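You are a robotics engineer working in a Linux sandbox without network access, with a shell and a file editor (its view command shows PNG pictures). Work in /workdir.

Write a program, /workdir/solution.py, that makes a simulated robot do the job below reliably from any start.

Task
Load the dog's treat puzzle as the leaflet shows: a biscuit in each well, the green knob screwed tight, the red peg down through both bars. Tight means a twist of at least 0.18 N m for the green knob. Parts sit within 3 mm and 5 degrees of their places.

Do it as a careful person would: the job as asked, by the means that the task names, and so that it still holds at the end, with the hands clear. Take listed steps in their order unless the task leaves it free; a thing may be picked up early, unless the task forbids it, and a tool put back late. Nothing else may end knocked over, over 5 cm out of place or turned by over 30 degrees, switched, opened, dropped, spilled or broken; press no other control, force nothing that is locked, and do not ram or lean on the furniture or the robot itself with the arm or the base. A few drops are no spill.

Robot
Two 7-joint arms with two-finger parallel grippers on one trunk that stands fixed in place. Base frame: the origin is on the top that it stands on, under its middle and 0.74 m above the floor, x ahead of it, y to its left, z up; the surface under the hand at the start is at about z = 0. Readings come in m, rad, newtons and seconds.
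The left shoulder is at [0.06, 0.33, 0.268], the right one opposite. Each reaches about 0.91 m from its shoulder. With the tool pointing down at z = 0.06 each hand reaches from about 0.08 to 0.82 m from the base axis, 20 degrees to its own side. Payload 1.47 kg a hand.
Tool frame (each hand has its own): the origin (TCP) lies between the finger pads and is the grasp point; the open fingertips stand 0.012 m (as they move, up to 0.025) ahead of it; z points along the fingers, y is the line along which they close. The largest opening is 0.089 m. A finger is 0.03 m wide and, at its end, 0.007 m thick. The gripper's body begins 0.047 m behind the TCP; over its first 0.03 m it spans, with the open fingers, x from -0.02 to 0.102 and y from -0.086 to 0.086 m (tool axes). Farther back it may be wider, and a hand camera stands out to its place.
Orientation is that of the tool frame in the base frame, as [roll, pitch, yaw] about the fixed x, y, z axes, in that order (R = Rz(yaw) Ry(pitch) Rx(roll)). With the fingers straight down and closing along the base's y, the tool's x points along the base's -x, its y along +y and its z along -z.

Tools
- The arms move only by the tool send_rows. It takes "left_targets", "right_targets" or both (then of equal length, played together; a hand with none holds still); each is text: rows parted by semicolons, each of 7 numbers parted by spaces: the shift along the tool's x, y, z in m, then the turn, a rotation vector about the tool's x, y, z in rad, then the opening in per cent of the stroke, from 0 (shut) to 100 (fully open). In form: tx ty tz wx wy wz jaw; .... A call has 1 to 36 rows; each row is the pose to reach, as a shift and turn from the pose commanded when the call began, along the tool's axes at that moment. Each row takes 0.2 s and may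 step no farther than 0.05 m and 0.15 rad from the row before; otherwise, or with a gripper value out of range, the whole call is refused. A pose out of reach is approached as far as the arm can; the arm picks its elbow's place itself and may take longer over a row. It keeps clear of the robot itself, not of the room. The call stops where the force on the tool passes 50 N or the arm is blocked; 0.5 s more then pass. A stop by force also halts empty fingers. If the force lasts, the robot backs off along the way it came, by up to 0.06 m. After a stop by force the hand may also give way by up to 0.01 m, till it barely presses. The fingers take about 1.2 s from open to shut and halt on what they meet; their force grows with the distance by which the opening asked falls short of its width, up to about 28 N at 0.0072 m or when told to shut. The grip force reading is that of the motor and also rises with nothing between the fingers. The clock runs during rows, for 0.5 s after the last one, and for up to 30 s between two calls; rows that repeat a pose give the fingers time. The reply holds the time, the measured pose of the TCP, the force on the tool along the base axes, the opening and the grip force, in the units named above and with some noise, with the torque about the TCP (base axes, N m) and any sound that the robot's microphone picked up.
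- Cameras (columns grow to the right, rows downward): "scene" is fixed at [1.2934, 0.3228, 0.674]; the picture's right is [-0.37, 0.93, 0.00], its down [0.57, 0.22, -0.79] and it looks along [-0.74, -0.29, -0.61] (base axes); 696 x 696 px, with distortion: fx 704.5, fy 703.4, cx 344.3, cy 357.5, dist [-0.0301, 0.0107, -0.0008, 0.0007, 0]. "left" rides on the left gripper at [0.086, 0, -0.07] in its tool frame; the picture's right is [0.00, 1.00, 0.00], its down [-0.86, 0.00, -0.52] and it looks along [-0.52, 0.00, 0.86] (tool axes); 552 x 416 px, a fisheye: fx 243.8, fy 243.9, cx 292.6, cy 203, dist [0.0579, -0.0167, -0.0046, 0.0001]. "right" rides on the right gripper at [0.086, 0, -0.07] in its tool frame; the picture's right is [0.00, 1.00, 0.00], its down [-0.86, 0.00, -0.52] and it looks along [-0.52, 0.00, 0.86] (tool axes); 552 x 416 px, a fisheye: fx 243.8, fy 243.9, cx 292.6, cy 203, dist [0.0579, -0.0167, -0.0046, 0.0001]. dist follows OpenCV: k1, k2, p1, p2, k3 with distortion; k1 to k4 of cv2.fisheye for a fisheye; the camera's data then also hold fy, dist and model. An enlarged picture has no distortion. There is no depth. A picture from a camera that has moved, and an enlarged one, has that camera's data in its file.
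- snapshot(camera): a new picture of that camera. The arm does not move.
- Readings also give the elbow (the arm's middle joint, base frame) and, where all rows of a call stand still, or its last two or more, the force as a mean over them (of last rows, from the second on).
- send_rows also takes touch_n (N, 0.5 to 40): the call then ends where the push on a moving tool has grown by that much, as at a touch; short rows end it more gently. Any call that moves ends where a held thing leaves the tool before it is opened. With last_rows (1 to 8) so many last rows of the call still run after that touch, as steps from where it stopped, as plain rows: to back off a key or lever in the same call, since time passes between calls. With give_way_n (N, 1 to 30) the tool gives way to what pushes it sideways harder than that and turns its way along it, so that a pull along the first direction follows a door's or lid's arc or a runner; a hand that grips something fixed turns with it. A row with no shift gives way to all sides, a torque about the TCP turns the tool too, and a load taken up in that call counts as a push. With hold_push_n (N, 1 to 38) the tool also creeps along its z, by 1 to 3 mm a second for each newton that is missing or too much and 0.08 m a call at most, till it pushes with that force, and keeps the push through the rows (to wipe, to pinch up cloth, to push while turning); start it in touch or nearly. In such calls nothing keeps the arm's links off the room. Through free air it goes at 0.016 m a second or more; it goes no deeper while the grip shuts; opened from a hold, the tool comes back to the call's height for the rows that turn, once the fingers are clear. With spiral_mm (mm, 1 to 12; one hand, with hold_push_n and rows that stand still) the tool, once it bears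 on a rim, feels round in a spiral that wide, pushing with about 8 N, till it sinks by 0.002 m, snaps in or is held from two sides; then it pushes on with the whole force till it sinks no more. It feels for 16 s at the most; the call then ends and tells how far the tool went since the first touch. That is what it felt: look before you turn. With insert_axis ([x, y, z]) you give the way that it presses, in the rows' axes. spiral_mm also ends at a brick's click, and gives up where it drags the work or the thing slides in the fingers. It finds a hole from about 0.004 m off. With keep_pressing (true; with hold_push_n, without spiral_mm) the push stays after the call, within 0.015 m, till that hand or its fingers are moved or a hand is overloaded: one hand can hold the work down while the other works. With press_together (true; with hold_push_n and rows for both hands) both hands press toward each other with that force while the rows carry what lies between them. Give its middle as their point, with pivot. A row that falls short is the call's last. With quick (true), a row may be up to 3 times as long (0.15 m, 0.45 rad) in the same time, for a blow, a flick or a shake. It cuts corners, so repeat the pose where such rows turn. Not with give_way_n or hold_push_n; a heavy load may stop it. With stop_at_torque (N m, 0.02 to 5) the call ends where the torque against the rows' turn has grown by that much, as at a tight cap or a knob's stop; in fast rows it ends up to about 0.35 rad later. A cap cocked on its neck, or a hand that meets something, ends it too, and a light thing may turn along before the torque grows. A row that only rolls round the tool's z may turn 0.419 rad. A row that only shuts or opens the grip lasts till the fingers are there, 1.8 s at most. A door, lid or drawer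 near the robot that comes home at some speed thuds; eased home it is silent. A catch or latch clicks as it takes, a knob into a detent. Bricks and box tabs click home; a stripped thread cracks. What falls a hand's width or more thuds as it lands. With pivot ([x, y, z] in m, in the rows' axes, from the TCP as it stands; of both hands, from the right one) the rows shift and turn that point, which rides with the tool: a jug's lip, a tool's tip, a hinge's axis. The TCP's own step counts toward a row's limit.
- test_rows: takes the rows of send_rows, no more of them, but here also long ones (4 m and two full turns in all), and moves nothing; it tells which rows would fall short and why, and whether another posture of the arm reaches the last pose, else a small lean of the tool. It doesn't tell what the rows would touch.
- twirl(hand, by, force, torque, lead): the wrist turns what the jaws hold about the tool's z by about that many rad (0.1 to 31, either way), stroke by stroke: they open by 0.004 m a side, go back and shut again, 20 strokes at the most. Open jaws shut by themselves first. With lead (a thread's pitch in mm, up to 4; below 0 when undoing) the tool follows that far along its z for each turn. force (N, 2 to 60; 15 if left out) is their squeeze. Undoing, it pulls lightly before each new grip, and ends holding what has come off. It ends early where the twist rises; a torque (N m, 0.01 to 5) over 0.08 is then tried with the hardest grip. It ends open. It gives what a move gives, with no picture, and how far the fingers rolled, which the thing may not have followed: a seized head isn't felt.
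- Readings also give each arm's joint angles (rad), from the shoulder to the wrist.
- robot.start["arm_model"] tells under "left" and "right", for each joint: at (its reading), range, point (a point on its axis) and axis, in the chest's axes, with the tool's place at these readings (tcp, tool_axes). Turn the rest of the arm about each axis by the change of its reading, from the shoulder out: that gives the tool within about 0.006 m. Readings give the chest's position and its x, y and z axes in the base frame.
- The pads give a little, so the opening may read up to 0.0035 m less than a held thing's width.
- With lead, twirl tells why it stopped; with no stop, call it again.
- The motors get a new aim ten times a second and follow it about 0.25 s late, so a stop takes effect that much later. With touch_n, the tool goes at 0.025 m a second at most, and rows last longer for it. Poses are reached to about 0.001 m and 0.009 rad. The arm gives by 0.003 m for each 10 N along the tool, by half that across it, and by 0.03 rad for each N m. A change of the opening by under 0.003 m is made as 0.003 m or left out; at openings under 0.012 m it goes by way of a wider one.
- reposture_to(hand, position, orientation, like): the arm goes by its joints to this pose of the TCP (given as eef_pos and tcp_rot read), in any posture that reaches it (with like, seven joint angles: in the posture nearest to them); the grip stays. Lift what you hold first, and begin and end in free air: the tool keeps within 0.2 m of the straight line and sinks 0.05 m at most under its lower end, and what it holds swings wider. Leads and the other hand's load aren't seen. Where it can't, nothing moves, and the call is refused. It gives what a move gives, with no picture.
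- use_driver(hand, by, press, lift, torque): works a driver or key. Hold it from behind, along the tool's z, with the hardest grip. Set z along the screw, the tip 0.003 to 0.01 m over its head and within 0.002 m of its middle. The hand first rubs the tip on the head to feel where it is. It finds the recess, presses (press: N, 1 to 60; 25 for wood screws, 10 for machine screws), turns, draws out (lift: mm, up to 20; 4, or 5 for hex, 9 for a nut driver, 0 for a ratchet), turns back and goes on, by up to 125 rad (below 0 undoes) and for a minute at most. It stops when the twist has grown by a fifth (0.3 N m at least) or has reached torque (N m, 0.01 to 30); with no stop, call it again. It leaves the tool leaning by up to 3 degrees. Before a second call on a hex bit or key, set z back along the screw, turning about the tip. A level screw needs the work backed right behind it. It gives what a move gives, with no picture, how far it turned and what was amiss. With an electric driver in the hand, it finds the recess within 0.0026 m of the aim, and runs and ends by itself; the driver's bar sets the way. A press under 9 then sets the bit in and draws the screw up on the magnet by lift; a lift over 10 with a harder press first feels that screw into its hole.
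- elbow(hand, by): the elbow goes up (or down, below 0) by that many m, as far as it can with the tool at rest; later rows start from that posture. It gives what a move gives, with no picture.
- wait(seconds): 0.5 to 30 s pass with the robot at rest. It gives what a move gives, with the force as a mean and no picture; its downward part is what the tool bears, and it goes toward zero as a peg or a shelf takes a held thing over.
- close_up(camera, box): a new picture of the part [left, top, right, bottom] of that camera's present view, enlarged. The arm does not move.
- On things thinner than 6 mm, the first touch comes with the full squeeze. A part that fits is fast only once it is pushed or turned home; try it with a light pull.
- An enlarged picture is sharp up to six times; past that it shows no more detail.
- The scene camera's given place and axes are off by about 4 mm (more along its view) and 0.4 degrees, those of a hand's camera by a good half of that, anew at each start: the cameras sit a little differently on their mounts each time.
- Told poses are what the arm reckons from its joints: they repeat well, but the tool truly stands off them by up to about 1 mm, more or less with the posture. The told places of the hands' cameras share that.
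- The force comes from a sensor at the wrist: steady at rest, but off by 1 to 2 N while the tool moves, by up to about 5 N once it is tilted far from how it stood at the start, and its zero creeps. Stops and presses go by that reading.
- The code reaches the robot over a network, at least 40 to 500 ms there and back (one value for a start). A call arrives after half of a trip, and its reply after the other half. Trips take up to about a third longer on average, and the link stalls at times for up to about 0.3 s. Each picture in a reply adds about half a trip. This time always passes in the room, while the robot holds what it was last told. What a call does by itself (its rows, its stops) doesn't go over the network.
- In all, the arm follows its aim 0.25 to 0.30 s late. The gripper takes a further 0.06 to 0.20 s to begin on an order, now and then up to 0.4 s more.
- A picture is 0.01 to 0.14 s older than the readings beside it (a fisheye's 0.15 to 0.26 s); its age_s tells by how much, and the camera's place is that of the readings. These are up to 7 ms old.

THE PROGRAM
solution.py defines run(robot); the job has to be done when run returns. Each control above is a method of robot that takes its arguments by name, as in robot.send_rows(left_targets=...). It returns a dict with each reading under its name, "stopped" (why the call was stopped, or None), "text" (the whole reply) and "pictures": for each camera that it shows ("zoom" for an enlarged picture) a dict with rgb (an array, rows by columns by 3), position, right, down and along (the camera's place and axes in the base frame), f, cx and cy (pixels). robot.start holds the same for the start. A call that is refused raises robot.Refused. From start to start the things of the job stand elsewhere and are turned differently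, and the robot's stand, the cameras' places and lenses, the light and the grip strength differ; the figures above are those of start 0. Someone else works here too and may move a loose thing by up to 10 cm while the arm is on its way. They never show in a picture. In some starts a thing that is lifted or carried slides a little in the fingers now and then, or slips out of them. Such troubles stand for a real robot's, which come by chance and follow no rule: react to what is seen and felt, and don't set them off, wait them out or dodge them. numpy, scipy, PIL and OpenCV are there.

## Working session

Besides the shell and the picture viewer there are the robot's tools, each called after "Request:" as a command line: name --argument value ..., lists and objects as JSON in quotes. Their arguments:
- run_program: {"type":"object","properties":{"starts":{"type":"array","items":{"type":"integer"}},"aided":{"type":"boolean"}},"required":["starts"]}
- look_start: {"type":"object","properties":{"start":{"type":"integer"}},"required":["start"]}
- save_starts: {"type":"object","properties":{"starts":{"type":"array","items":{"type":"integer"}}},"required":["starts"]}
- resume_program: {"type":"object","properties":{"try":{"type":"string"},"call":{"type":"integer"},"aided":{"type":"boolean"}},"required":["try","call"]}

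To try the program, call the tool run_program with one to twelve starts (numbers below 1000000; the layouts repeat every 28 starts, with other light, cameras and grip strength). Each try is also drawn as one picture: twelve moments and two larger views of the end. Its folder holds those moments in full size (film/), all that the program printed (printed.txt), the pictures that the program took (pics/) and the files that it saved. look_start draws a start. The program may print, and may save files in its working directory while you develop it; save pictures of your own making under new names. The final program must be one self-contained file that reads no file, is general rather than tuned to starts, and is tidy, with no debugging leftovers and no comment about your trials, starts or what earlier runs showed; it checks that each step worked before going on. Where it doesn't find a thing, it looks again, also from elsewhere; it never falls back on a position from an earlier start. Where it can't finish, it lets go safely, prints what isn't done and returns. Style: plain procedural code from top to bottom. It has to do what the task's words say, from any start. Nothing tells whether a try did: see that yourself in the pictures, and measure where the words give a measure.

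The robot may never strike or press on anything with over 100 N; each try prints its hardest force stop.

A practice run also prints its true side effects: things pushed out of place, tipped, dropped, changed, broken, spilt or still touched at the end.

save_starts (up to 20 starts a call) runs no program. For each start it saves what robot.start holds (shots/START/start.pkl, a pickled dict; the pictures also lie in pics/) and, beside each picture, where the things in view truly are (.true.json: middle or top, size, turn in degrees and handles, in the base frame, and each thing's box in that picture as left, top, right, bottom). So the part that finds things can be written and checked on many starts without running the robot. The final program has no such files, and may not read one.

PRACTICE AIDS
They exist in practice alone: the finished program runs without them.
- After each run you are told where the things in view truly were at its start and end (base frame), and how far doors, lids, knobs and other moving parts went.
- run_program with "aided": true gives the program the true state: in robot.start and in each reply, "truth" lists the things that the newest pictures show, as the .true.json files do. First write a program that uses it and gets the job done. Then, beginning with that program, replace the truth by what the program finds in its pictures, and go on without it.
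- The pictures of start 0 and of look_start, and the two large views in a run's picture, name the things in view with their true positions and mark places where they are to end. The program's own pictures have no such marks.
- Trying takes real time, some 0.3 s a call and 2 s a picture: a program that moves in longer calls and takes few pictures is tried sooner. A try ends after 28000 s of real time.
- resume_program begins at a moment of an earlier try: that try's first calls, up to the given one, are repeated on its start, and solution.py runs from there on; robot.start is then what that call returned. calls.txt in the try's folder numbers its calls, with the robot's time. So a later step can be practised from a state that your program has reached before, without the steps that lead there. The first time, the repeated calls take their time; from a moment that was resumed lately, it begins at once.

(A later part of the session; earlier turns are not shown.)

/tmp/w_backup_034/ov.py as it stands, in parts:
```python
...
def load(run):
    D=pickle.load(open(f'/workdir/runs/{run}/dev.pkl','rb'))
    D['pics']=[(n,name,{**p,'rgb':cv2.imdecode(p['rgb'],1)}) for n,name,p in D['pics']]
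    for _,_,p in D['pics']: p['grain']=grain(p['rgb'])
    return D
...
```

Request:
run_program --starts '[28,61,35,37,66,41,44,47,50,51,52,53]' --aided true

```text
start 28: the program ran to its end; ended at 715 s after 383 calls; force stops 0; side effects: none; picture: runs/034_start28/film.png
truly, at the start (base frame, m): treat puzzle base middle [0.582, 0.007, 0.042], turned 176.0 degrees; blue bar middle [0.855, 0.065, 0.024], turned 180.0 degrees; yellow bar middle [0.834, -0.063, 0.018], turned 148.0 degrees; dog biscuit middle [0.279, -0.176, 0.007], turned -161.0 degrees; dog biscuit middle [0.17, 0.071, 0.007], turned 119.0 degrees; dog biscuit middle [0.24, 0.005, 0.013], turned -149.0 degrees; dog biscuit middle [0.277, 0.062, 0.013], turned -180.0 degrees; red peg middle [0.292, -0.033, 0.014], turned 166.0 degrees; green knob middle [0.34, -0.052, 0.019], turned -165.0 degrees; treat puzzle leaflet middle [0.537, -0.25, 0.133], turned -180.0 degrees; biscuit board middle [0.31, 0.02, 0.014], turned 180.0 degrees; coffee maker water tank middle [0.552, -0.49, 0.277], turned 90.0 degrees; capsule coffee maker cord middle [0.44, -0.543, 0.189]
truly, at the end (base frame, m): treat puzzle base middle [0.582, 0.007, 0.042], turned 176.0 degrees; blue bar middle [0.583, 0.008, 0.048], turned 176.0 degrees; yellow bar middle [0.583, 0.007, 0.064], turned 176.0 degrees; dog biscuit middle [0.66, 0.003, 0.05], turned -164.0 degrees; dog biscuit middle [0.504, 0.013, 0.05], turned 114.0 degrees; dog biscuit middle [0.505, 0.012, 0.03], turned -105.0 degrees; dog biscuit middle [0.659, 0.003, 0.03], turned 176.0 degrees; red peg middle [0.537, 0.01, 0.059], turned -30.0 degrees; green knob middle [0.582, 0.007, 0.082], turned 178.0 degrees; treat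 puzzle leaflet middle [0.537, -0.25, 0.133], turned -180.0 degrees; biscuit board middle [0.31, 0.019, 0.014], turned -180.0 degrees; bar board middle [0.855, 0.02, 0.007], turned 180.0 degrees; capsule coffee maker cord middle [0.44, -0.543, 0.189]
Trouble: the arm stopped: stopped in row 5 (left hand): the held thing left the tool; the commanded pose is now the measured one
The puzzle is loaded.

start 61: the program ran to its end; ended at 793 s after 401 calls; force stops 0; side effects: none; picture: runs/034_start61/film.png
truly, at the start (base frame, m): treat puzzle base middle [0.576, 0.003, 0.042], turned 179.0 degrees; blue bar middle [0.86, 0.069, 0.024], turned 178.0 degrees; yellow bar middle [0.857, -0.021, 0.02], turned 178.0 degrees; dog biscuit middle [0.657, 0.151, 0.007], turned 157.0 degrees; dog biscuit middle [0.174, 0.004, 0.007], turned -59.0 degrees; dog biscuit middle [0.117, -0.004, 0.007], turned 108.0 degrees; dog biscuit middle [0.26, 0.049, 0.013], turned -66.0 degrees; red peg middle [0.302, -0.046, 0.014], turned -57.0 degrees; green knob middle [0.359, -0.031, 0.019], turned -45.0 degrees; treat puzzle leaflet middle [0.597, -0.246, 0.133], turned -178.0 degrees; coffee maker water tank middle [0.552, -0.49, 0.277], turned 90.0 degrees; capsule coffee maker socket switch middle [0.398, -0.554, 0.309], turned to 9.0 degrees (shut -9.0, open 9.0); capsule coffee maker cord middle [0.44, -0.543, 0.189]; capsule coffee maker plug middle [0.406, -0.58, 0.275], turned 90.0 degrees; capsule coffee maker middle [0.65, -0.49, 0.285], turned 90.0 degrees; coffee maker power button middle [0.625, -0.52, 0.372], slid to -0.0 (shut 0.0, open 0.003)
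truly, at the end (base frame, m): treat puzzle base middle [0.575, 0.003, 0.042], turned 179.0 degrees; blue bar middle [0.575, 0.004, 0.048], turned 179.0 degrees; yellow bar middle [0.576, 0.004, 0.064], turned 179.0 degrees; dog biscuit middle [0.498, 0.005, 0.03], turned 157.0 degrees; dog biscuit middle [0.653, 0.002, 0.05], turned -63.0 degrees; dog biscuit middle [0.497, 0.005, 0.05], turned 107.0 degrees; dog biscuit middle [0.652, 0.002, 0.03], turned -70.0 degrees; red peg middle [0.53, 0.005, 0.059], turned 8.0 degrees; green knob middle [0.575, 0.003, 0.082], turned -57.0 degrees; treat puzzle leaflet middle [0.597, -0.246, 0.133], turned -178.0 degrees; capsule coffee maker socket switch middle [0.398, -0.554, 0.309], turned to 9.0 degrees (shut -9.0, open 9.0); biscuit board middle [0.31, 0.02, 0.014], turned 180.0 degrees; capsule coffee maker plug middle [0.406, -0.58, 0.275], turned 90.0 degrees; bar board middle [0.859, 0.024, 0.007], turned 178.0 degrees; capsule coffee maker cord middle [0.44, -0.543, 0.189]
truly, parts that move: capsule coffee maker socket switch turns from -9 (shut) to 9 (open) degrees: 9 at the start, 9 to 9 on the way, 9 at the end; coffee maker power button slides from 0 (shut) to 3 (open) mm: -0 at the start, -0 to -0 on the way, -0 at the end
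Trouble: the arm stopped: stopped in row 5 (left hand): the held thing left the tool; the commanded pose is now the measured one
The puzzle is loaded.

start 35: the program ran to its end; ended at 843 s after 468 calls; force stops 0; side effects: none; picture: runs/034_start35/film.png
truly, at the start (base frame, m): treat puzzle base middle [0.587, 0.002, 0.042], turned -175.0 degrees; blue bar middle [0.855, 0.065, 0.024], turned 180.0 degrees; yellow bar middle [0.855, -0.025, 0.02], turned 180.0 degrees; dog biscuit middle [0.168, 0.141, 0.007], turned -123.0 degrees; dog biscuit middle [0.139, 0.091, 0.007], turned -13.0 degrees; dog biscuit middle [0.142, -0.037, 0.007], turned -10.0 degrees; dog biscuit middle [0.37, 0.02, 0.013], turned 180.0 degrees; red peg middle [0.294, -0.058, 0.014], turned -59.0 degrees; green knob middle [0.345, -0.04, 0.019], turned 180.0 degrees; treat puzzle leaflet middle [0.551, -0.249, 0.133], turned -178.0 degrees; coffee maker water tank middle [0.552, -0.49, 0.277], turned 90.0 degrees; biscuit board middle [0.31, 0.02, 0.014], turned 180.0 degrees; capsule coffee maker socket switch middle [0.398, -0.554, 0.309], turned to 9.0 degrees (shut -9.0, open 9.0); capsule coffee maker cord middle [0.44, -0.543, 0.189]; capsule coffee maker middle [0.65, -0.49, 0.285], turned 90.0 degrees; capsule coffee maker plug middle [0.406, -0.58, 0.275], turned 90.0 degrees
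truly, at the end (base frame, m): treat puzzle base middle [0.587, 0.002, 0.042], turned -175.0 degrees; blue bar middle [0.586, 0.002, 0.048], turned -175.0 degrees; yellow bar middle [0.587, 0.002, 0.064], turned -175.0 degrees; dog biscuit middle [0.667, 0.01, 0.05], turned -64.0 degrees; dog biscuit middle [0.511, -0.006, 0.05], turned -6.0 degrees; dog biscuit middle [0.508, -0.005, 0.03], turned -14.0 degrees; dog biscuit middle [0.664, 0.01, 0.03], turned 176.0 degrees; red peg middle [0.54, -0.002, 0.059], turned 72.0 degrees; green knob middle [0.587, 0.002, 0.082], turned 155.0 degrees; treat puzzle leaflet middle [0.551, -0.249, 0.133], turned -178.0 degrees; capsule coffee maker socket switch middle [0.398, -0.554, 0.309], turned to 9.0 degrees (shut -9.0, open 9.0); biscuit board middle [0.31, 0.02, 0.014], turned 180.0 degrees; capsule coffee maker plug middle [0.406, -0.58, 0.275], turned 90.0 degrees; bar board middle [0.855, 0.02, 0.007], turned 180.0 degrees; capsule coffee maker cord middle [0.44, -0.543, 0.189]
truly, parts that move: capsule coffee maker socket switch turns from -9 (shut) to 9 (open) degrees: 9 at the start, 9 to 9 on the way, 9 at the end
Trouble: the fingers miss the biscuit
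Trouble: the arm stopped: stopped in row 5 (left hand): the held thing left the tool; the commanded pose is now the measured one
The puzzle is loaded.

start 37: the program ran to its end; ended at 751 s after 391 calls; force stops 0; side effects: none; picture: runs/034_start37/film.png
truly, at the start (base frame, m): treat puzzle base middle [0.583, -0.01, 0.042], turned -176.0 degrees; blue bar middle [0.832, 0.05, 0.024], turned -7.0 degrees; yellow bar middle [0.832, -0.054, 0.02], turned 175.0 degrees; dog biscuit middle [0.243, 0.091, 0.013], turned -79.0 degrees; dog biscuit middle [0.27, -0.096, 0.007], turned -63.0 degrees; dog biscuit middle [0.133, 0.033, 0.007], turned 57.0 degrees; dog biscuit middle [0.37, 0.02, 0.013], turned 180.0 degrees; red peg middle [0.292, -0.022, 0.014], turned -5.0 degrees; green knob middle [0.345, -0.04, 0.019], turned 180.0 degrees; treat puzzle leaflet middle [0.648, -0.257, 0.133], turned -177.0 degrees; biscuit board middle [0.31, 0.02, 0.014], turned 180.0 degrees; coffee maker water tank middle [0.552, -0.49, 0.277], turned 90.0 degrees; capsule coffee maker cord middle [0.44, -0.543, 0.189]; capsule coffee maker middle [0.65, -0.49, 0.285], turned 90.0 degrees; coffee maker lid middle [0.721, -0.49, 0.399], turned to -0.0 degrees (shut 0.0, open 85.0)
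truly, at the end (base frame, m): treat puzzle base middle [0.583, -0.01, 0.042], turned -176.0 degrees; blue bar middle [0.583, -0.01, 0.048], turned -176.0 degrees; yellow bar middle [0.583, -0.01, 0.064], turned -176.0 degrees; dog biscuit middle [0.661, -0.006, 0.03], turned 12.0 degrees; dog biscuit middle [0.66, -0.005, 0.05], turned -58.0 degrees; dog biscuit middle [0.506, -0.015, 0.05], turned 55.0 degrees; dog biscuit middle [0.505, -0.015, 0.03], turned -177.0 degrees; red peg middle [0.537, -0.013, 0.059], turned 49.0 degrees; green knob middle [0.583, -0.01, 0.082], turned 167.0 degrees; treat puzzle leaflet middle [0.648, -0.257, 0.133], turned -177.0 degrees; biscuit board middle [0.31, 0.02, 0.014], turned 180.0 degrees; capsule coffee maker plug middle [0.406, -0.58, 0.275], turned 90.0 degrees; bar board middle [0.854, 0.023, 0.007], turned 178.0 degrees; capsule coffee maker cord middle [0.44, -0.543, 0.189]
truly, parts that move: coffee maker lid turns from 0 (shut) to 85 (open) degrees: -0 at the start, -0 to -0 on the way, -0 at the end
The puzzle is loaded.

start 66: the simulator could not run this start; take another

start 41: the program ran to its end; ended at 875 s after 398 calls; force stops 0; side effects: none; picture: runs/034_start41/film.png
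truly, at the start (base frame, m): treat puzzle base middle [0.579, 0.007, 0.042], turned -178.0 degrees; blue bar middle [0.855, 0.062, 0.024], turned 178.0 degrees; yellow bar middle [0.852, -0.028, 0.02], turned 178.0 degrees; dog biscuit middle [0.67, 0.151, 0.007], turned 142.0 degrees; dog biscuit middle [0.173, -0.047, 0.007], turned -78.0 degrees; dog biscuit middle [0.144, 0.116, 0.007], turned -109.0 degrees; dog biscuit middle [0.37, 0.02, 0.013], turned 180.0 degrees; red peg middle [0.271, 0.025, 0.014], turned 129.0 degrees; green knob middle [0.309, -0.036, 0.019], turned -113.0 degrees; treat puzzle leaflet middle [0.587, -0.262, 0.133], turned 177.0 degrees; biscuit board middle [0.31, 0.02, 0.014], turned 180.0 degrees; coffee maker water tank middle [0.552, -0.49, 0.277], turned 90.0 degrees; coffee maker brew button middle [0.625, -0.46, 0.372], slid to -0.0 (shut 0.0, open 0.003); capsule coffee maker cord middle [0.44, -0.543, 0.189]; capsule coffee maker middle [0.65, -0.49, 0.285], turned 90.0 degrees; capsule coffee maker plug middle [0.406, -0.58, 0.275], turned 90.0 degrees
truly, at the end (base frame, m): treat puzzle base middle [0.579, 0.007, 0.042], turned -178.0 degrees; blue bar middle [0.579, 0.007, 0.048], turned -178.0 degrees; yellow bar middle [0.579, 0.007, 0.064], turned -178.0 degrees; dog biscuit middle [0.501, 0.005, 0.03], turned 141.0 degrees; dog biscuit middle [0.657, 0.009, 0.05], turned -80.0 degrees; dog biscuit middle [0.501, 0.004, 0.05], turned -80.0 degrees; dog biscuit middle [0.657, 0.01, 0.03], turned -178.0 degrees; red peg middle [0.533, 0.006, 0.059], turned 24.0 degrees; green knob middle [0.579, 0.007, 0.082], turned -132.0 degrees; treat puzzle leaflet middle [0.587, -0.262, 0.133], turned 177.0 degrees;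 capsule coffee maker socket switch middle [0.398, -0.554, 0.309], turned to 9.0 degrees (shut -9.0, open 9.0); biscuit board middle [0.31, 0.02, 0.014], turned 180.0 degrees; capsule coffee maker plug middle [0.406, -0.58, 0.275], turned 90.0 degrees; bar board middle [0.853, 0.017, 0.007], turned 178.0 degrees; capsule coffee maker cord middle [0.44, -0.543, 0.189]
truly, parts that move: coffee maker brew button slides from 0 (shut) to 3 (open) mm: -0 at the start, -0 to -0 on the way, -0 at the end; capsule coffee maker socket switch turns from -9 (shut) to 9 (open) degrees: 9 at the start, 9 to 9 on the way, 9 at the end
Trouble: the arm stopped: stopped in row 5 (left hand): the held thing left the tool; the commanded pose is now the measured one
The puzzle is loaded.

start 44: the program ran to its end; ended at 743 s after 383 calls; force stops 0; side effects: none; picture: runs/034_start44/film.png
truly, at the start (base frame, m): treat puzzle base middle [0.573, 0.01, 0.042], turned -178.0 degrees; blue bar middle [0.849, 0.065, 0.024], turned -177.0 degrees; yellow bar middle [0.854, -0.025, 0.02], turned -177.0 degrees; dog biscuit middle [0.37, 0.08, 0.013], turned 180.0 degrees; dog biscuit middle [0.128, 0.008, 0.007], turned -62.0 degrees; dog biscuit middle [0.194, 0.039, 0.007], turned -52.0 degrees; dog biscuit middle [0.37, 0.02, 0.013], turned 180.0 degrees; red peg middle [0.26, -0.035, 0.039], turned 180.0 degrees; green knob middle [0.312, -0.03, 0.019], turned 30.0 degrees; biscuit board middle [0.31, 0.02, 0.014], turned 180.0 degrees; treat puzzle leaflet middle [0.629, -0.276, 0.133], turned 180.0 degrees; coffee maker water tank middle [0.552, -0.49, 0.277], turned 90.0 degrees; coffee maker brew button middle [0.625, -0.46, 0.372],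 slid to -0.0 (shut 0.0, open 0.003); capsule coffee maker cord middle [0.44, -0.543, 0.189]
truly, at the end (base frame, m): treat puzzle base middle [0.573, 0.01, 0.042], turned -178.0 degrees; blue bar middle [0.573, 0.009, 0.048], turned -178.0 degrees; yellow bar middle [0.573, 0.01, 0.064], turned -178.0 degrees; dog biscuit middle [0.649, 0.013, 0.03], turned -178.0 degrees; dog biscuit middle [0.497, 0.007, 0.05], turned -59.0 degrees; dog biscuit middle [0.653, 0.012, 0.05], turned -47.0 degrees; dog biscuit middle [0.494, 0.007, 0.03], turned 93.0 degrees; red peg middle [0.527, 0.008, 0.059], turned 175.0 degrees; green knob middle [0.573, 0.01, 0.082], turned 12.0 degrees; capsule coffee maker socket switch middle [0.398, -0.554, 0.309], turned to 9.0 degrees (shut -9.0, open 9.0); biscuit board middle [0.31, 0.02, 0.014], turned 180.0 degrees; capsule coffee maker plug middle [0.406, -0.58, 0.275], turned 90.0 degrees; treat puzzle leaflet middle [0.629, -0.276, 0.133], turned 180.0 degrees; bar board middle [0.852, 0.02, 0.007], turned -177.0 degrees; capsule coffee maker cord middle [0.44, -0.543, 0.189]
truly, parts that move: coffee maker brew button slides from 0 (shut) to 3 (open) mm: -0 at the start, -0 to -0 on the way, -0 at the end; capsule coffee maker socket switch turns from -9 (shut) to 9 (open) degrees: 9 at the start, 9 to 9 on the way, 9 at the end
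The puzzle is loaded.

start 47: the program ran to its end; ended at 895 s after 383 calls; force stops 0; side effects: none; picture: runs/034_start47/film.png
truly, at the start (base frame, m): treat puzzle base middle [0.57, 0.02, 0.042], turned 180.0 degrees; blue bar middle [0.853, 0.053, 0.024], turned 174.0 degrees; yellow bar middle [0.844, -0.036, 0.02], turned 174.0 degrees; dog biscuit middle [0.172, -0.155, 0.007], turned 84.0 degrees; dog biscuit middle [0.144, -0.023, 0.007], turned 143.0 degrees; dog biscuit middle [0.127, 0.09, 0.007], turned -120.0 degrees; dog biscuit middle [0.246, 0.033, 0.013], turned 126.0 degrees; red peg middle [0.291, -0.048, 0.014], turned 139.0 degrees; green knob middle [0.345, -0.04, 0.019], turned 180.0 degrees; treat puzzle leaflet middle [0.596, -0.24, 0.133], turned -175.0 degrees; biscuit board middle [0.31, 0.02, 0.014], turned 180.0 degrees; coffee maker water tank middle [0.552, -0.49, 0.277], turned 90.0 degrees; capsule coffee maker socket switch middle [0.398, -0.554, 0.309], turned to 9.0 degrees (shut -9.0, open 9.0); coffee maker brew button middle [0.625, -0.46, 0.372], slid to -0.0 (shut 0.0, open 0.003); capsule coffee maker cord middle [0.44, -0.543, 0.189]; capsule coffee maker plug middle [0.406, -0.58, 0.275], turned 90.0 degrees
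truly, at the end (base frame, m): treat puzzle base middle [0.57, 0.02, 0.042], turned 180.0 degrees; blue bar middle [0.57, 0.019, 0.048], turned -180.0 degrees; yellow bar middle [0.57, 0.019, 0.064], turned -180.0 degrees; dog biscuit middle [0.647, 0.02, 0.05], turned 79.0 degrees; dog biscuit middle [0.491, 0.02, 0.03], turned 139.0 degrees; dog biscuit middle [0.491, 0.019, 0.05], turned -110.0 degrees; dog biscuit middle [0.648, 0.02, 0.03], turned 129.0 degrees; red peg middle [0.524, 0.019, 0.059], turned -2.0 degrees; green knob middle [0.57, 0.02, 0.082], turned 164.0 degrees; treat puzzle leaflet middle [0.596, -0.24, 0.133], turned -175.0 degrees; capsule coffee maker socket switch middle [0.398, -0.554, 0.309], turned to 9.0 degrees (shut -9.0, open 9.0); biscuit board middle [0.31, 0.02, 0.014], turned 180.0 degrees; capsule coffee maker plug middle [0.406, -0.58, 0.275], turned 90.0 degrees; bar board middle [0.849, 0.009, 0.007], turned 174.0 degrees; capsule coffee maker cord middle [0.44, -0.543, 0.189]
truly, parts that move: capsule coffee maker socket switch turns from -9 (shut) to 9 (open) degrees: 9 at the start, 9 to 9 on the way, 9 at the end; coffee maker brew button slides from 0 (shut) to 3 (open) mm: -0 at the start, -0 to -0 on the way, -0 at the end
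The puzzle is loaded.

start 50: the program ran to its end; ended at 752 s after 360 calls; force stops 0; side effects: none; picture: runs/034_start50/film.png
truly, at the start (base frame, m): treat puzzle base middle [0.589, -0.002, 0.042], turned 179.0 degrees; blue bar middle [0.86, 0.057, 0.024], turned 176.0 degrees; yellow bar middle [0.854, -0.033, 0.02], turned 176.0 degrees; dog biscuit middle [0.37, 0.08, 0.013], turned 180.0 degrees; dog biscuit middle [0.169, -0.118, 0.007], turned -55.0 degrees; dog biscuit middle [0.237, 0.046, 0.013], turned 113.0 degrees; dog biscuit middle [0.37, 0.02, 0.013], turned 180.0 degrees; red peg middle [0.298, -0.01, 0.014], turned 78.0 degrees; green knob middle [0.345, -0.04, 0.019], turned 180.0 degrees; treat puzzle leaflet middle [0.571, -0.258, 0.133], turned 176.0 degrees; coffee maker water tank middle [0.552, -0.49, 0.277], turned 90.0 degrees; biscuit board middle [0.31, 0.02, 0.014], turned 180.0 degrees; coffee maker brew button middle [0.625, -0.46, 0.372], slid to -0.0 (shut 0.0, open 0.003); capsule coffee maker cord middle [0.44, -0.543, 0.189]; capsule coffee maker socket switch middle [0.398, -0.554, 0.309], turned to 9.0 degrees (shut -9.0, open 9.0); capsule coffee maker plug middle [0.406, -0.58, 0.275], turned 90.0 degrees
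truly, at the end (base frame, m): treat puzzle base middle [0.589, -0.002, 0.042], turned 179.0 degrees; blue bar middle [0.589, -0.002, 0.048], turned 180.0 degrees; yellow bar middle [0.59, -0.002, 0.064], turned 180.0 degrees; dog biscuit middle [0.666, -0.003, 0.03], turned 179.0 degrees; dog biscuit middle [0.511, -0.001, 0.05], turned -51.0 degrees; dog biscuit middle [0.667, -0.002, 0.05], turned 111.0 degrees; dog biscuit middle [0.51, -0.002, 0.03], turned 179.0 degrees; red peg middle [0.543, -0.002, 0.059], turned -16.0 degrees; green knob middle [0.589, -0.002, 0.082], turned -174.0 degrees; treat puzzle leaflet middle [0.571, -0.258, 0.133], turned 176.0 degrees; capsule coffee maker socket switch middle [0.398, -0.554, 0.309], turned to 9.0 degrees (shut -9.0, open 9.0); biscuit board middle [0.31, 0.02, 0.014], turned 180.0 degrees; capsule coffee maker plug middle [0.406, -0.58, 0.275], turned 90.0 degrees; bar board middle [0.857, 0.012, 0.007], turned 176.0 degrees; capsule coffee maker cord middle [0.44, -0.543, 0.189]
truly, parts that move: coffee maker brew button slides from 0 (shut) to 3 (open) mm: -0 at the start, -0 to -0 on the way, -0 at the end; capsule coffee maker socket switch turns from -9 (shut) to 9 (open) degrees: 9 at the start, 9 to 9 on the way, 9 at the end
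The puzzle is loaded.

start 51: the program ran to its end; ended at 913 s after 590 calls; force stops 0; side effects: none; picture: runs/034_start51/film.png
truly, at the start (base frame, m): treat puzzle base middle [0.581, 0.006, 0.042], turned 178.0 degrees; blue bar middle [0.859, 0.068, 0.024], turned 178.0 degrees; yellow bar middle [0.828, -0.035, 0.02], turned -7.0 degrees; dog biscuit middle [0.286, -0.197, 0.007], turned -40.0 degrees; dog biscuit middle [0.144, -0.137, 0.007], turned 156.0 degrees; dog biscuit middle [0.358, -0.181, 0.007], turned -156.0 degrees; dog biscuit middle [0.37, 0.02, 0.013], turned 180.0 degrees; red peg middle [0.26, -0.035, 0.039], turned 180.0 degrees; green knob middle [0.277, 0.025, 0.019], turned 79.0 degrees; treat puzzle leaflet middle [0.64, -0.255, 0.133], turned -177.0 degrees; biscuit board middle [0.31, 0.02, 0.014], turned 180.0 degrees; coffee maker water tank middle [0.552, -0.49, 0.277], turned 90.0 degrees; coffee maker brew button middle [0.625, -0.46, 0.372], slid to -0.0 (shut 0.0, open 0.003); capsule coffee maker cord middle [0.44, -0.543, 0.189]; capsule coffee maker middle [0.65, -0.49, 0.285], turned 90.0 degrees; coffee maker lid middle [0.721, -0.49, 0.399], turned to -0.0 degrees (shut 0.0, open 85.0)
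truly, at the end (base frame, m): treat puzzle base middle [0.581, 0.006, 0.042], turned 178.0 degrees; blue bar middle [0.581, 0.006, 0.048], turned 178.0 degrees; yellow bar middle [0.581, 0.006, 0.064], turned 178.0 degrees; dog biscuit middle [0.506, 0.008, 0.05], turned -42.0 degrees; dog biscuit middle [0.661, 0.003, 0.05], turned 157.0 degrees; dog biscuit middle [0.502, 0.009, 0.03], turned -150.0 degrees; dog biscuit middle [0.657, 0.005, 0.03], turned 177.0 degrees; red peg middle [0.535, 0.007, 0.059], turned 178.0 degrees; green knob middle [0.581, 0.006, 0.082], turned 60.0 degrees; treat puzzle leaflet middle [0.64, -0.255, 0.133], turned -177.0 degrees; biscuit board middle [0.31, 0.02, 0.014], turned 180.0 degrees; bar board middle [0.858, 0.024, 0.007], turned 178.0 degrees; capsule coffee maker cord middle [0.44, -0.543, 0.189]
truly, parts that move: coffee maker brew button slides from 0 (shut) to 3 (open) mm: -0 at the start, -0 to -0 on the way, -0 at the end; coffee maker lid turns from 0 (shut) to 85 (open) degrees: -0 at the start, -0 to -0 on the way, -0 at the end
Trouble: the bars are not in line with the base
The puzzle is loaded.

start 52: the program ran to its end; ended at 732 s after 386 calls; force stops 0; side effects: none; picture: runs/034_start52/film.png
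truly, at the start (base frame, m): treat puzzle base middle [0.575, -0.015, 0.042], turned -177.0 degrees; blue bar middle [0.847, 0.056, 0.024], turned 178.0 degrees; yellow bar middle [0.844, -0.034, 0.02], turned 178.0 degrees; dog biscuit middle [0.154, 0.109, 0.007], turned 58.0 degrees; dog biscuit middle [0.171, -0.046, 0.007], turned 55.0 degrees; dog biscuit middle [0.264, 0.088, 0.013], turned 159.0 degrees; dog biscuit middle [0.37, 0.02, 0.013], turned 180.0 degrees; red peg middle [0.269, -0.067, 0.014], turned -96.0 degrees; green knob middle [0.345, -0.04, 0.019], turned 180.0 degrees; treat puzzle leaflet middle [0.615, -0.271, 0.133], turned -180.0 degrees; coffee maker water tank middle [0.552, -0.49, 0.277], turned 90.0 degrees; capsule coffee maker cord middle [0.44, -0.543, 0.189]; coffee maker brew button middle [0.625, -0.46, 0.372], slid to -0.0 (shut 0.0, open 0.003); capsule coffee maker socket switch middle [0.398, -0.554, 0.309], turned to 9.0 degrees (shut -9.0, open 9.0); biscuit board middle [0.31, 0.02, 0.014], turned 180.0 degrees; capsule coffee maker plug middle [0.406, -0.58, 0.275], turned 90.0 degrees
truly, at the end (base frame, m): treat puzzle base middle [0.575, -0.014, 0.042], turned -176.0 degrees; blue bar middle [0.575, -0.015, 0.048], turned -176.0 degrees; yellow bar middle [0.575, -0.015, 0.064], turned -177.0 degrees; dog biscuit middle [0.497, -0.019, 0.05], turned 84.0 degrees; dog biscuit middle [0.652, -0.01, 0.05], turned 55.0 degrees; dog biscuit middle [0.652, -0.01, 0.03], turned 85.0 degrees; dog biscuit middle [0.497, -0.019, 0.03], turned -175.0 degrees; red peg middle [0.53, -0.018, 0.059], turned 49.0 degrees; green knob middle [0.575, -0.014, 0.082], turned 166.0 degrees; treat puzzle leaflet middle [0.615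, -0.271, 0.133], turned -180.0 degrees; capsule coffee maker socket switch middle [0.398, -0.554, 0.309], turned to 9.0 degrees (shut -9.0, open 9.0); biscuit board middle [0.31, 0.021, 0.014], turned 180.0 degrees; capsule coffee maker plug middle [0.406, -0.58, 0.275], turned 90.0 degrees; bar board middle [0.845, 0.011, 0.007], turned 178.0 degrees; capsule coffee maker cord middle [0.44, -0.543, 0.189]
truly, parts that move: coffee maker brew button slides from 0 (shut) to 3 (open) mm: -0 at the start, -0 to -0 on the way, -0 at the end; capsule coffee maker socket switch turns from -9 (shut) to 9 (open) degrees: 9 at the start, 9 to 9 on the way, 9 at the end
The puzzle is loaded.

start 53: the program ran to its end; ended at 729 s after 372 calls; force stops 0; side effects: none; picture: runs/034_start53/film.png
truly, at the start (base frame, m): treat puzzle base middle [0.579, -0.005, 0.042], turned -180.0 degrees; blue bar middle [0.86, 0.061, 0.024], turned -180.0 degrees; yellow bar middle [0.854, -0.003, 0.02], turned -179.0 degrees; dog biscuit middle [0.37, 0.08, 0.013], turned 180.0 degrees; dog biscuit middle [0.244, 0.051, 0.013], turned -132.0 degrees; dog biscuit middle [0.328, -0.148, 0.007], turned -86.0 degrees; dog biscuit middle [0.37, 0.02, 0.013], turned 180.0 degrees; red peg middle [0.26, -0.056, 0.039], turned 25.0 degrees; green knob middle [0.345, -0.04, 0.019], turned 180.0 degrees; biscuit board middle [0.31, 0.02, 0.014], turned 180.0 degrees; treat puzzle leaflet middle [0.657, -0.247, 0.133], turned -175.0 degrees; coffee maker water tank middle [0.552, -0.49, 0.277], turned 90.0 degrees; coffee maker brew button middle [0.625, -0.46, 0.372], slid to -0.0 (shut 0.0, open 0.003); capsule coffee maker socket switch middle [0.398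, -0.554, 0.309], turned to 9.0 degrees (shut -9.0, open 9.0)
truly, at the end (base frame, m): treat puzzle base middle [0.579, -0.005, 0.042], turned -180.0 degrees; blue bar middle [0.578, -0.005, 0.048], turned -179.0 degrees; yellow bar middle [0.578, -0.005, 0.064], turned -179.0 degrees; dog biscuit middle [0.656, -0.004, 0.03], turned -180.0 degrees; dog biscuit middle [0.5, -0.006, 0.05], turned -131.0 degrees; dog biscuit middle [0.656, -0.005, 0.05], turned -89.0 degrees; dog biscuit middle [0.5, -0.006, 0.03], turned 180.0 degrees; red peg middle [0.533, -0.006, 0.059], turned 28.0 degrees; green knob middle [0.579, -0.005, 0.082], turned 166.0 degrees; treat puzzle leaflet middle [0.657, -0.247, 0.133], turned -175.0 degrees; capsule coffee maker socket switch middle [0.398, -0.554, 0.309], turned to 9.0 degrees (shut -9.0, open 9.0); biscuit board middle [0.31, 0.02, 0.014], turned 180.0 degrees; capsule coffee maker plug middle [0.406, -0.58, 0.275], turned 90.0 degrees; bar board middle [0.86, 0.016, 0.007], turned -180.0 degrees; capsule coffee maker cord middle [0.44, -0.543, 0.189]
truly, parts that move: coffee maker brew button slides from 0 (shut) to 3 (open) mm: -0 at the start, -0 to -0 on the way, -0 at the end; capsule coffee maker socket switch turns from -9 (shut) to 9 (open) degrees: 9 at the start, 9 to 9 on the way, 9 at the end
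The puzzle is loaded.
```

```bash
cd /workdir; cat > w/t29.py <<'EOF'
import sys,glob,pickle,numpy as np
np.set_printoptions(precision=1,suppress=True,floatmode='fixed')
def offs(T,base=None):
    b=next((t for t in T if t['name']=='treat puzzle base'),base)
    if b is None: return None,[]
    yaw=np.radians(b.get('turn',b.get('yaw',0))); R=np.array([[np.cos(yaw),np.sin(yaw)],[-np.sin(yaw),np.cos(yaw)]]); out=[]
    for t in T:
        if any(k in t['name'] for k in('dog bis','blue bar','yellow bar')):
            p=R@(np.array(t['centre'][:2])-b['centre'][:2])
            if 'dog' in t['name']:
                p[0]-=np.sign(p[0])*0.078; nm='b%d%s'%(round(t['centre'][2]*1000),'+' if (R@(np.array(t['centre'][:2])-b['centre'][:2]))[0]>0 else '-')
            else: nm=t['name'][:3]
            if np.hypot(*p)<0.008 and t['centre'][2]<0.07: out.append((nm,p*1000))
    return b,sorted(out,key=lambda o:o[0])
for r in sys.argv[1:]:
    D=pickle.load(open(f'/workdir/runs/{r}/dev.pkl','rb')); b=None; last={}
    print(r)
    for n,(name,kw,rep) in enumerate(D['calls']):
        if 'truth' not in rep: continue
        b2,o=offs(rep['truth'],b); b=b2 or b
        ch=[(k,p) for k,p in o if k not in last or np.linalg.norm(last[k]-p)>0.6]
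        for k,p in ch: last[k]=p
        if ch: print(' ',n+1,*['%s%s'%(k,p) for k,p in ch],end=' |')
    print()
EOF
python3 - <<'EOF'
import pickle
D=pickle.load(open('/workdir/runs/034_start51/dev.pkl','rb')); print(D['truth'][0])
EOF
python3 w/t29.py 034_start51 034_start35 034_start44; grep -n "STEP\|TROUBLE\|seated\|\] well\|twirl [0-9-]" runs/034_start51/log.txt | cut -d: -f2- | cut -c1-150
```

```text
{'name': 'treat puzzle base', 'centre': [0.581, 0.006, 0.042], 'size': [0.24, 0.18, 0.084], 'yaw': 178.0, 'tilt': 0, 'foot_top_z': [0.0, 0.084]}
034_start51
  89 b51-[ 1.0 -0.7] |  90 b40-[ 1.0 -0.7] |  91 b30-[ 1.0 -1.7] |  177 b52+[0.0 0.7] |  178 b41+[0.0 0.7] |  179 b30+[2.0 0.8] |  189 b29+[2.0 0.8] |  190 b29+[0.0 0.7] |  191 b30+[ 0.1 -0.3] |  236 blu[-0.0  1.0] |  237 blu[0.0 0.0] |  238 blu[-0.0  1.0] |  312 b60-[ 1.0 -0.7] |  313 b50-[ 1.0 -0.7] |  326 b49-[ 1.0 -0.7] |  327 b49-[-0.1  0.3] |  328 b50-[0.9 0.3] |  358 b61+[ 1.1 -0.2] |  359 b50+[1.0 0.8] |  369 b49+[1.0 0.8] |  370 b49+[-1.0  1.7] |  371 b50+[-0.0  1.7] |  420 yel[0.0 0.0] |  421 yel[-0.0  1.0] |  423 yel[0.0 0.0] |  454 b30+[ 1.1 -0.2] b30-[ 2.0 -1.7] b50+[-3.0  0.6] b50-[-2.1  0.2] blu[0.0 0.0] |
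034_start35
  58 b52-[ 0.7 -0.3] |  59 b41-[ 1.7 -0.3] |  60 b30-[ 1.6 -1.3] |  70 b29-[ 1.6 -1.3] |  71 b29-[-0.3 -0.2] |  72 b30-[ 0.7 -0.3] |  101 b52+[0.4 1.2] |  102 b40+[0.3 0.2] |  103 b30+[0.3 0.2] |  151 blu[0.0 0.0] |  153 blu[0.1 1.0] |  253 b61-[-0.3 -0.2] |  254 b50-[ 0.6 -1.3] |  264 b49-[ 0.6 -1.3] |  265 b49-[-0.3 -0.2] |  266 b50-[-0.3 -0.2] |  296 b60+[1.3 0.1] |  297 b50+[2.3 0.0] |  307 b49+[2.3 0.0] |  308 b49+[0.4 1.2] |  309 b50+[0.4 1.2] |  356 yel[0.0 0.0] |  358 yel[0.1 1.0] |  359 yel[0.0 0.0] |  388 b50+[-2.5  2.4] b50-[-2.4 -1.0] yel[-1.0  0.1] |  389 b30+[1.3 0.1] b30-[ 0.6 -1.3] b50+[-1.5  2.3] blu[ 1.0 -0.1] yel[0.0 0.0] |  392 b50+[-1.6  1.3] |
034_start44
  57 b52-[1.0 0.7] |  58 b42-[1.0 0.7] |  59 b30-[1.0 0.7] |  107 b52+[0.1 0.3] |  108 b41+[0.1 0.3] |  109 b30+[0.1 0.3] |  157 blu[0.0 1.0] |  189 b60-[1.0 0.7] |  190 b50-[ 1.9 -1.3] |  203 b49-[ 1.9 -1.3] |  204 b49-[-0.0  0.7] |  205 b50-[1.0 0.7] |  235 b60+[ 0.0 -0.7] |  236 b50+[ 0.0 -0.7] |  288 yel[-1.0  1.0] |  289 yel[-1.0  0.0] |  291 yel[0.0 0.0] |  293 yel[0.0 1.0] |  327 b30-[2.0 0.7] blu[1.0 1.0] |  328 b50+[-1.9  0.3] b50-[-2.0  0.8] blu[0.0 1.0] yel[0.0 0.0] |  330 b30+[1.1 0.2] b30-[ 1.9 -0.3] |
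[70] STEP a biscuit in each well of the base
[97] well 1 1.1832 0.9085 0.0025 off [-1.2  0.8] mouth [ 0.3 -0. ]
[102] well 0 0.6392 0.3637 0.0038 off [] mouth [ 0.  -0.1]
[102] STEP a biscuit in each well of the base
[185] well 1 1.1048 0.8891 0.0029 off [-2.3 -0.7] mouth [-0.1 -0.2]
[196] well 1 1.0302 0.8604 0.0029 off [-0.7  0.8] mouth [ 0.  -0.2]
[196] STEP the blue bar on the post
[248] seated blue bar -0.0007,0.0005,0.0000 y0.1 t0.2
[248] STEP a biscuit in each well of the blue bar
[322] well 1 1.5596 0.8486 0.0016 off [-1.7  0.3] mouth [ 0.3 -0.5]
[333] well 1 1.4289 0.8644 0.0007 off [-1.3 -0.2] mouth [ 0.5 -0.4]
[338] STEP a biscuit in each well of the blue bar
[365] well 1 1.6029 0.9001 0.0016 off [-1.7  0.8] mouth [ 0.3 -0.8]
[376] well 1 1.5096 0.8997 0.0007 off [-0.3 -0.2] mouth [ 0.1 -0.9]
[376] STEP the yellow bar on the post
[432] seated yellow bar -0.0006,0.0001,-0.0007 y0.0 t0.4
[432] STEP the knob screwed tight
[455] twirl 19.5480 7 None None
[456] twirl 15.5330 6 None None
[457] twirl 2.3390 3 the twist at the wrist rose to the torque asked for None
[467] seated knob -0.0001,-0.0002,-0.0001 y-178.7 t1.9
[467] STEP the peg through both bars
[475] seated yellow bar -0.0007,0.0002,-0.0010 y1.5 t0.8
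[475] TROUBLE the bars are not in line with the base
[490] seated peg 0.2733,0.0502,-0.0202 y-178.7 t0.5
[490] STEP the yellow bar on the post
[502] twirl -2.4960 2 None None
[525] seated yellow bar -0.0002,0.0001,-0.0007 y0.1 t1.0
[525] STEP the knob screwed tight
[537] twirl 2.4090 3 the twist at the wrist rose to the torque asked for None
[547] seated knob -0.0003,0.0000,0.0008 y-178.7 t1.5
[547] STEP the peg through both bars
[555] seated yellow bar -0.0004,0.0003,-0.0010 y0.0 t1.2
[585] seated peg -0.0002,0.0004,0.0002 y-178.7 t1.5
```

```bash
cd /workdir; cat > w/t30.py <<'EOF'
import sys,pickle,numpy as np
r,lo,hi=sys.argv[1],int(sys.argv[2]),int(sys.argv[3])
D=pickle.load(open(f'/workdir/runs/{r}/dev.pkl','rb'))
for n,(name,kw,rep) in enumerate(D['calls']):
    if lo<=n+1<=hi and name not in('wait',):
        T=[t for t in rep.get('truth',[]) if any(k in t['name'] for k in('dog bis','blue bar','yellow bar','base')) and 0.45<t['centre'][0]<0.7]
        s=' '.join('%s%s'%(t['name'][:2],','.join('%d'%round(1000*c) for c in t['centre'])+('t%d'%t['tilt'] if t.get('tilt') else '')) for t in T)
        print(n+1,name[:5],kw.get('touch_n',''),rep.get('left_eef_pos',''),rep.get('left_contact_force',''),rep.get('left_finger_gap',''),rep.get('heard','') or '',s)
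EOF
python3 w/t30.py 034_start51 412 458 | cut -c1-210
```

```text
412 send_  [0.5511, 0.2205, 0.0858] [-0.2, -0.3, -1.1] 0.0464  tr581,6,42 bl581,5,48 ye551,219,67t1 do503,7,50 do658,3,50 do503,9,30 do658,5,30
413 send_  [0.5818, 0.0055, 0.1213] [-0.2, -0.3, -1.1] 0.0461  tr581,6,42 bl581,5,48 ye581,6,99t1 do503,7,50 do658,3,50 do503,9,30 do658,5,30
415 close      tr581,6,42 bl581,5,48 ye581,6,99t1 do503,7,50 do658,3,50 do503,9,30 do658,5,30
417 close      tr581,6,42 bl581,5,48 ye581,6,99t1 do503,7,50 do658,3,50 do503,9,30 do658,5,30
418 send_  [0.5819, 0.0053, 0.1153] [-0.2, -0.3, -0.9] 0.0461  tr581,6,42 bl581,5,48 ye582,5,93t1 do503,7,50 do658,3,50 do503,9,30 do658,5,30
419 send_  [0.5819, 0.0053, 0.1152] [-0.3, -0.1, -1.0] 0.0461  tr581,6,42 bl581,5,48 ye582,5,93t1 do503,7,50 do658,3,50 do503,9,30 do658,5,30
420 send_ 8 [0.5814, 0.0064, 0.0905] [-0.1, -0.4, -0.8] 0.0461  tr581,6,42 bl581,5,48 ye581,6,68t1 do503,7,50 do658,3,50 do503,9,30 do658,5,30
421 send_  [0.5815, 0.0052, 0.0891] [-0.4, 0.0, -1.1] 0.0461  tr581,6,42 bl581,5,48 ye581,5,67 do503,7,50 do658,3,50 do503,9,30 do658,5,30
422 send_ 4 [0.5817, 0.0052, 0.0865] [-0.8, -0.1, 0.5] 0.0461  tr581,6,42 bl581,5,48 ye581,5,64 do503,7,50 do658,3,50 do503,9,30 do658,5,30
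423 send_  [0.5816, 0.0052, 0.0864] [-0.6, -0.5, -0.1] 0.0544  tr581,6,42 bl581,5,48 ye581,6,64 do503,7,50 do658,3,50 do503,9,30 do658,5,30
424 send_  [0.5816, 0.006, 0.1314] [-0.3, -0.2, -0.3] 0.0544  tr581,6,42 bl581,5,48 ye581,6,64 do503,7,50 do658,3,50 do503,9,30 do658,5,30
425 send_  [0.573, 0.062, 0.2683] [-0.1, -0.4, -0.3] 0.0547  tr581,6,42 bl581,5,48 ye581,6,64 do503,7,50 do658,3,50 do503,9,30 do658,5,30
427 close      tr581,6,42 bl581,5,48 ye581,6,64 do503,7,50 do658,3,50 do503,9,30 do658,5,30
428 send_  [0.5738, -0.0495, 0.2691] [-0.5, -0.5, 0.0] 0.0547  tr581,6,42 bl581,5,48 ye581,6,64 do503,7,50 do658,3,50 do503,9,30 do658,5,30
430 close      tr581,6,42 bl581,5,48 ye581,6,64 do503,7,50 do658,3,50 do503,9,30 do658,5,30
432 close      tr581,6,42 bl581,5,48 ye581,6,64 do503,7,50 do658,3,50 do503,9,30 do658,5,30
433 send_  [0.2426, -0.0112, 0.1275] [-0.1, -0.2, -0.2] 0.0547  tr581,6,42 bl581,5,48 ye581,6,64 do503,7,50 do658,3,50 do503,9,30 do658,5,30
435 close      tr581,6,42 bl581,5,48 ye581,6,64 do503,7,50 do658,3,50 do503,9,30 do658,5,30
436 send_  [0.2425, 0.0595, 0.1284] [-0.4, -0.3, 0.2] 0.0547  tr581,6,42 bl581,5,48 ye581,6,64 do503,7,50 do658,3,50 do503,9,30 do658,5,30
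438 close      tr581,6,42 bl581,5,48 ye581,6,64 do503,7,50 do658,3,50 do503,9,30 do658,5,30
439 send_  [0.277, 0.0248, 0.0845] [-0.1, -0.2, -0.1] 0.0475  tr581,6,42 bl581,5,48 ye581,6,64 do503,7,50 do658,3,50 do503,9,30 do658,5,30
441 close      tr581,6,42 bl581,5,48 ye581,6,64 do503,7,50 do658,3,50 do503,9,30 do658,5,30
442 send_  [0.2769, 0.0243, 0.0755] [-0.4, -0.2, 0.2] 0.0475  tr581,6,42 bl581,5,48 ye581,6,64 do503,7,50 do658,3,50 do503,9,30 do658,5,30
443 send_ 4 [0.2781, 0.0246, 0.0403] [-0.4, -0.2, -0.1] 0.0475  tr581,6,42 bl581,5,48 ye581,6,64 do503,7,50 do658,3,50 do503,9,30 do658,5,30
444 send_  [0.278, 0.0246, 0.0403] [-0.4, -0.2, 0.0] 0.034  tr581,6,42 bl581,5,48 ye581,6,64 do503,7,50 do658,3,50 do503,9,30 do658,5,30
445 send_  [0.2778, 0.0239, 0.101] [-0.4, -0.3, -0.7] 0.034  tr581,6,42 bl581,5,48 ye581,6,64 do503,7,50 do658,3,50 do503,9,30 do658,5,30
446 send_  [0.5822, 0.0053, 0.1314] [-0.4, -0.1, -0.2] 0.034  tr581,6,42 bl581,5,48 ye581,6,64 do503,7,50 do658,3,50 do503,9,30 do658,5,30
448 close      tr581,6,42 bl581,5,48 ye581,6,64 do503,7,50 do658,3,50 do503,9,30 do658,5,30
450 close      tr581,6,42 bl581,5,48 ye581,6,64 do503,7,50 do658,3,50 do503,9,30 do658,5,30
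451 send_  [0.5809, 0.006, 0.121] [-0.5, -0.5, -0.3] 0.034  tr581,6,42 bl581,5,48 ye581,6,64 do503,7,50 do658,3,50 do503,9,30 do658,5,30
452 send_  [0.5817, 0.0055, 0.1205] [-0.6, -0.2, -0.4] 0.034  tr581,6,42 bl581,5,48 ye581,6,64 do503,7,50 do658,3,50 do503,9,30 do658,5,30
453 send_ 3 [0.5816, 0.0059, 0.1135] [-0.3, -0.8, -0.4] 0.034  tr581,6,42 bl581,5,48 ye581,6,64 do503,7,50 do658,3,50 do503,9,30 do658,5,30
454 send_ 3 [0.5816, 0.006, 0.1118] [-1.0, 0.3, 0.1] 0.034  tr581,6,42 bl581,6,48 ye581,6,64 do506,8,50 do661,3,50 do502,9,30 do657,5,30
455 twirl  [0.581, 0.006, 0.1071] [-0.4, -0.2, -0.2] 0.0508  tr581,6,42 bl581,6,48 ye581,6,64 do506,8,50 do661,3,50 do502,9,30 do657,5,30
456 twirl  [0.5816, 0.0059, 0.1046] [-0.5, -0.2, 0.0] 0.0508  tr581,6,42 bl581,6,48 ye581,6,64 do506,8,50 do661,3,50 do502,9,30 do657,5,30
457 twirl  [0.5814, 0.0066, 0.1041] [-0.5, -0.4, -0.1] 0.0504  tr581,6,42 bl581,6,48 ye581,6,64 do506,8,50 do661,3,50 do502,9,30 do657,5,30
458 send_  [0.5814, 0.0066, 0.1041] [-0.3, -0.5, -0.2] 0.0536  tr581,6,42 bl581,6,48 ye581,6,64 do506,8,50 do661,3,50 do502,9,30 do657,5,30
```

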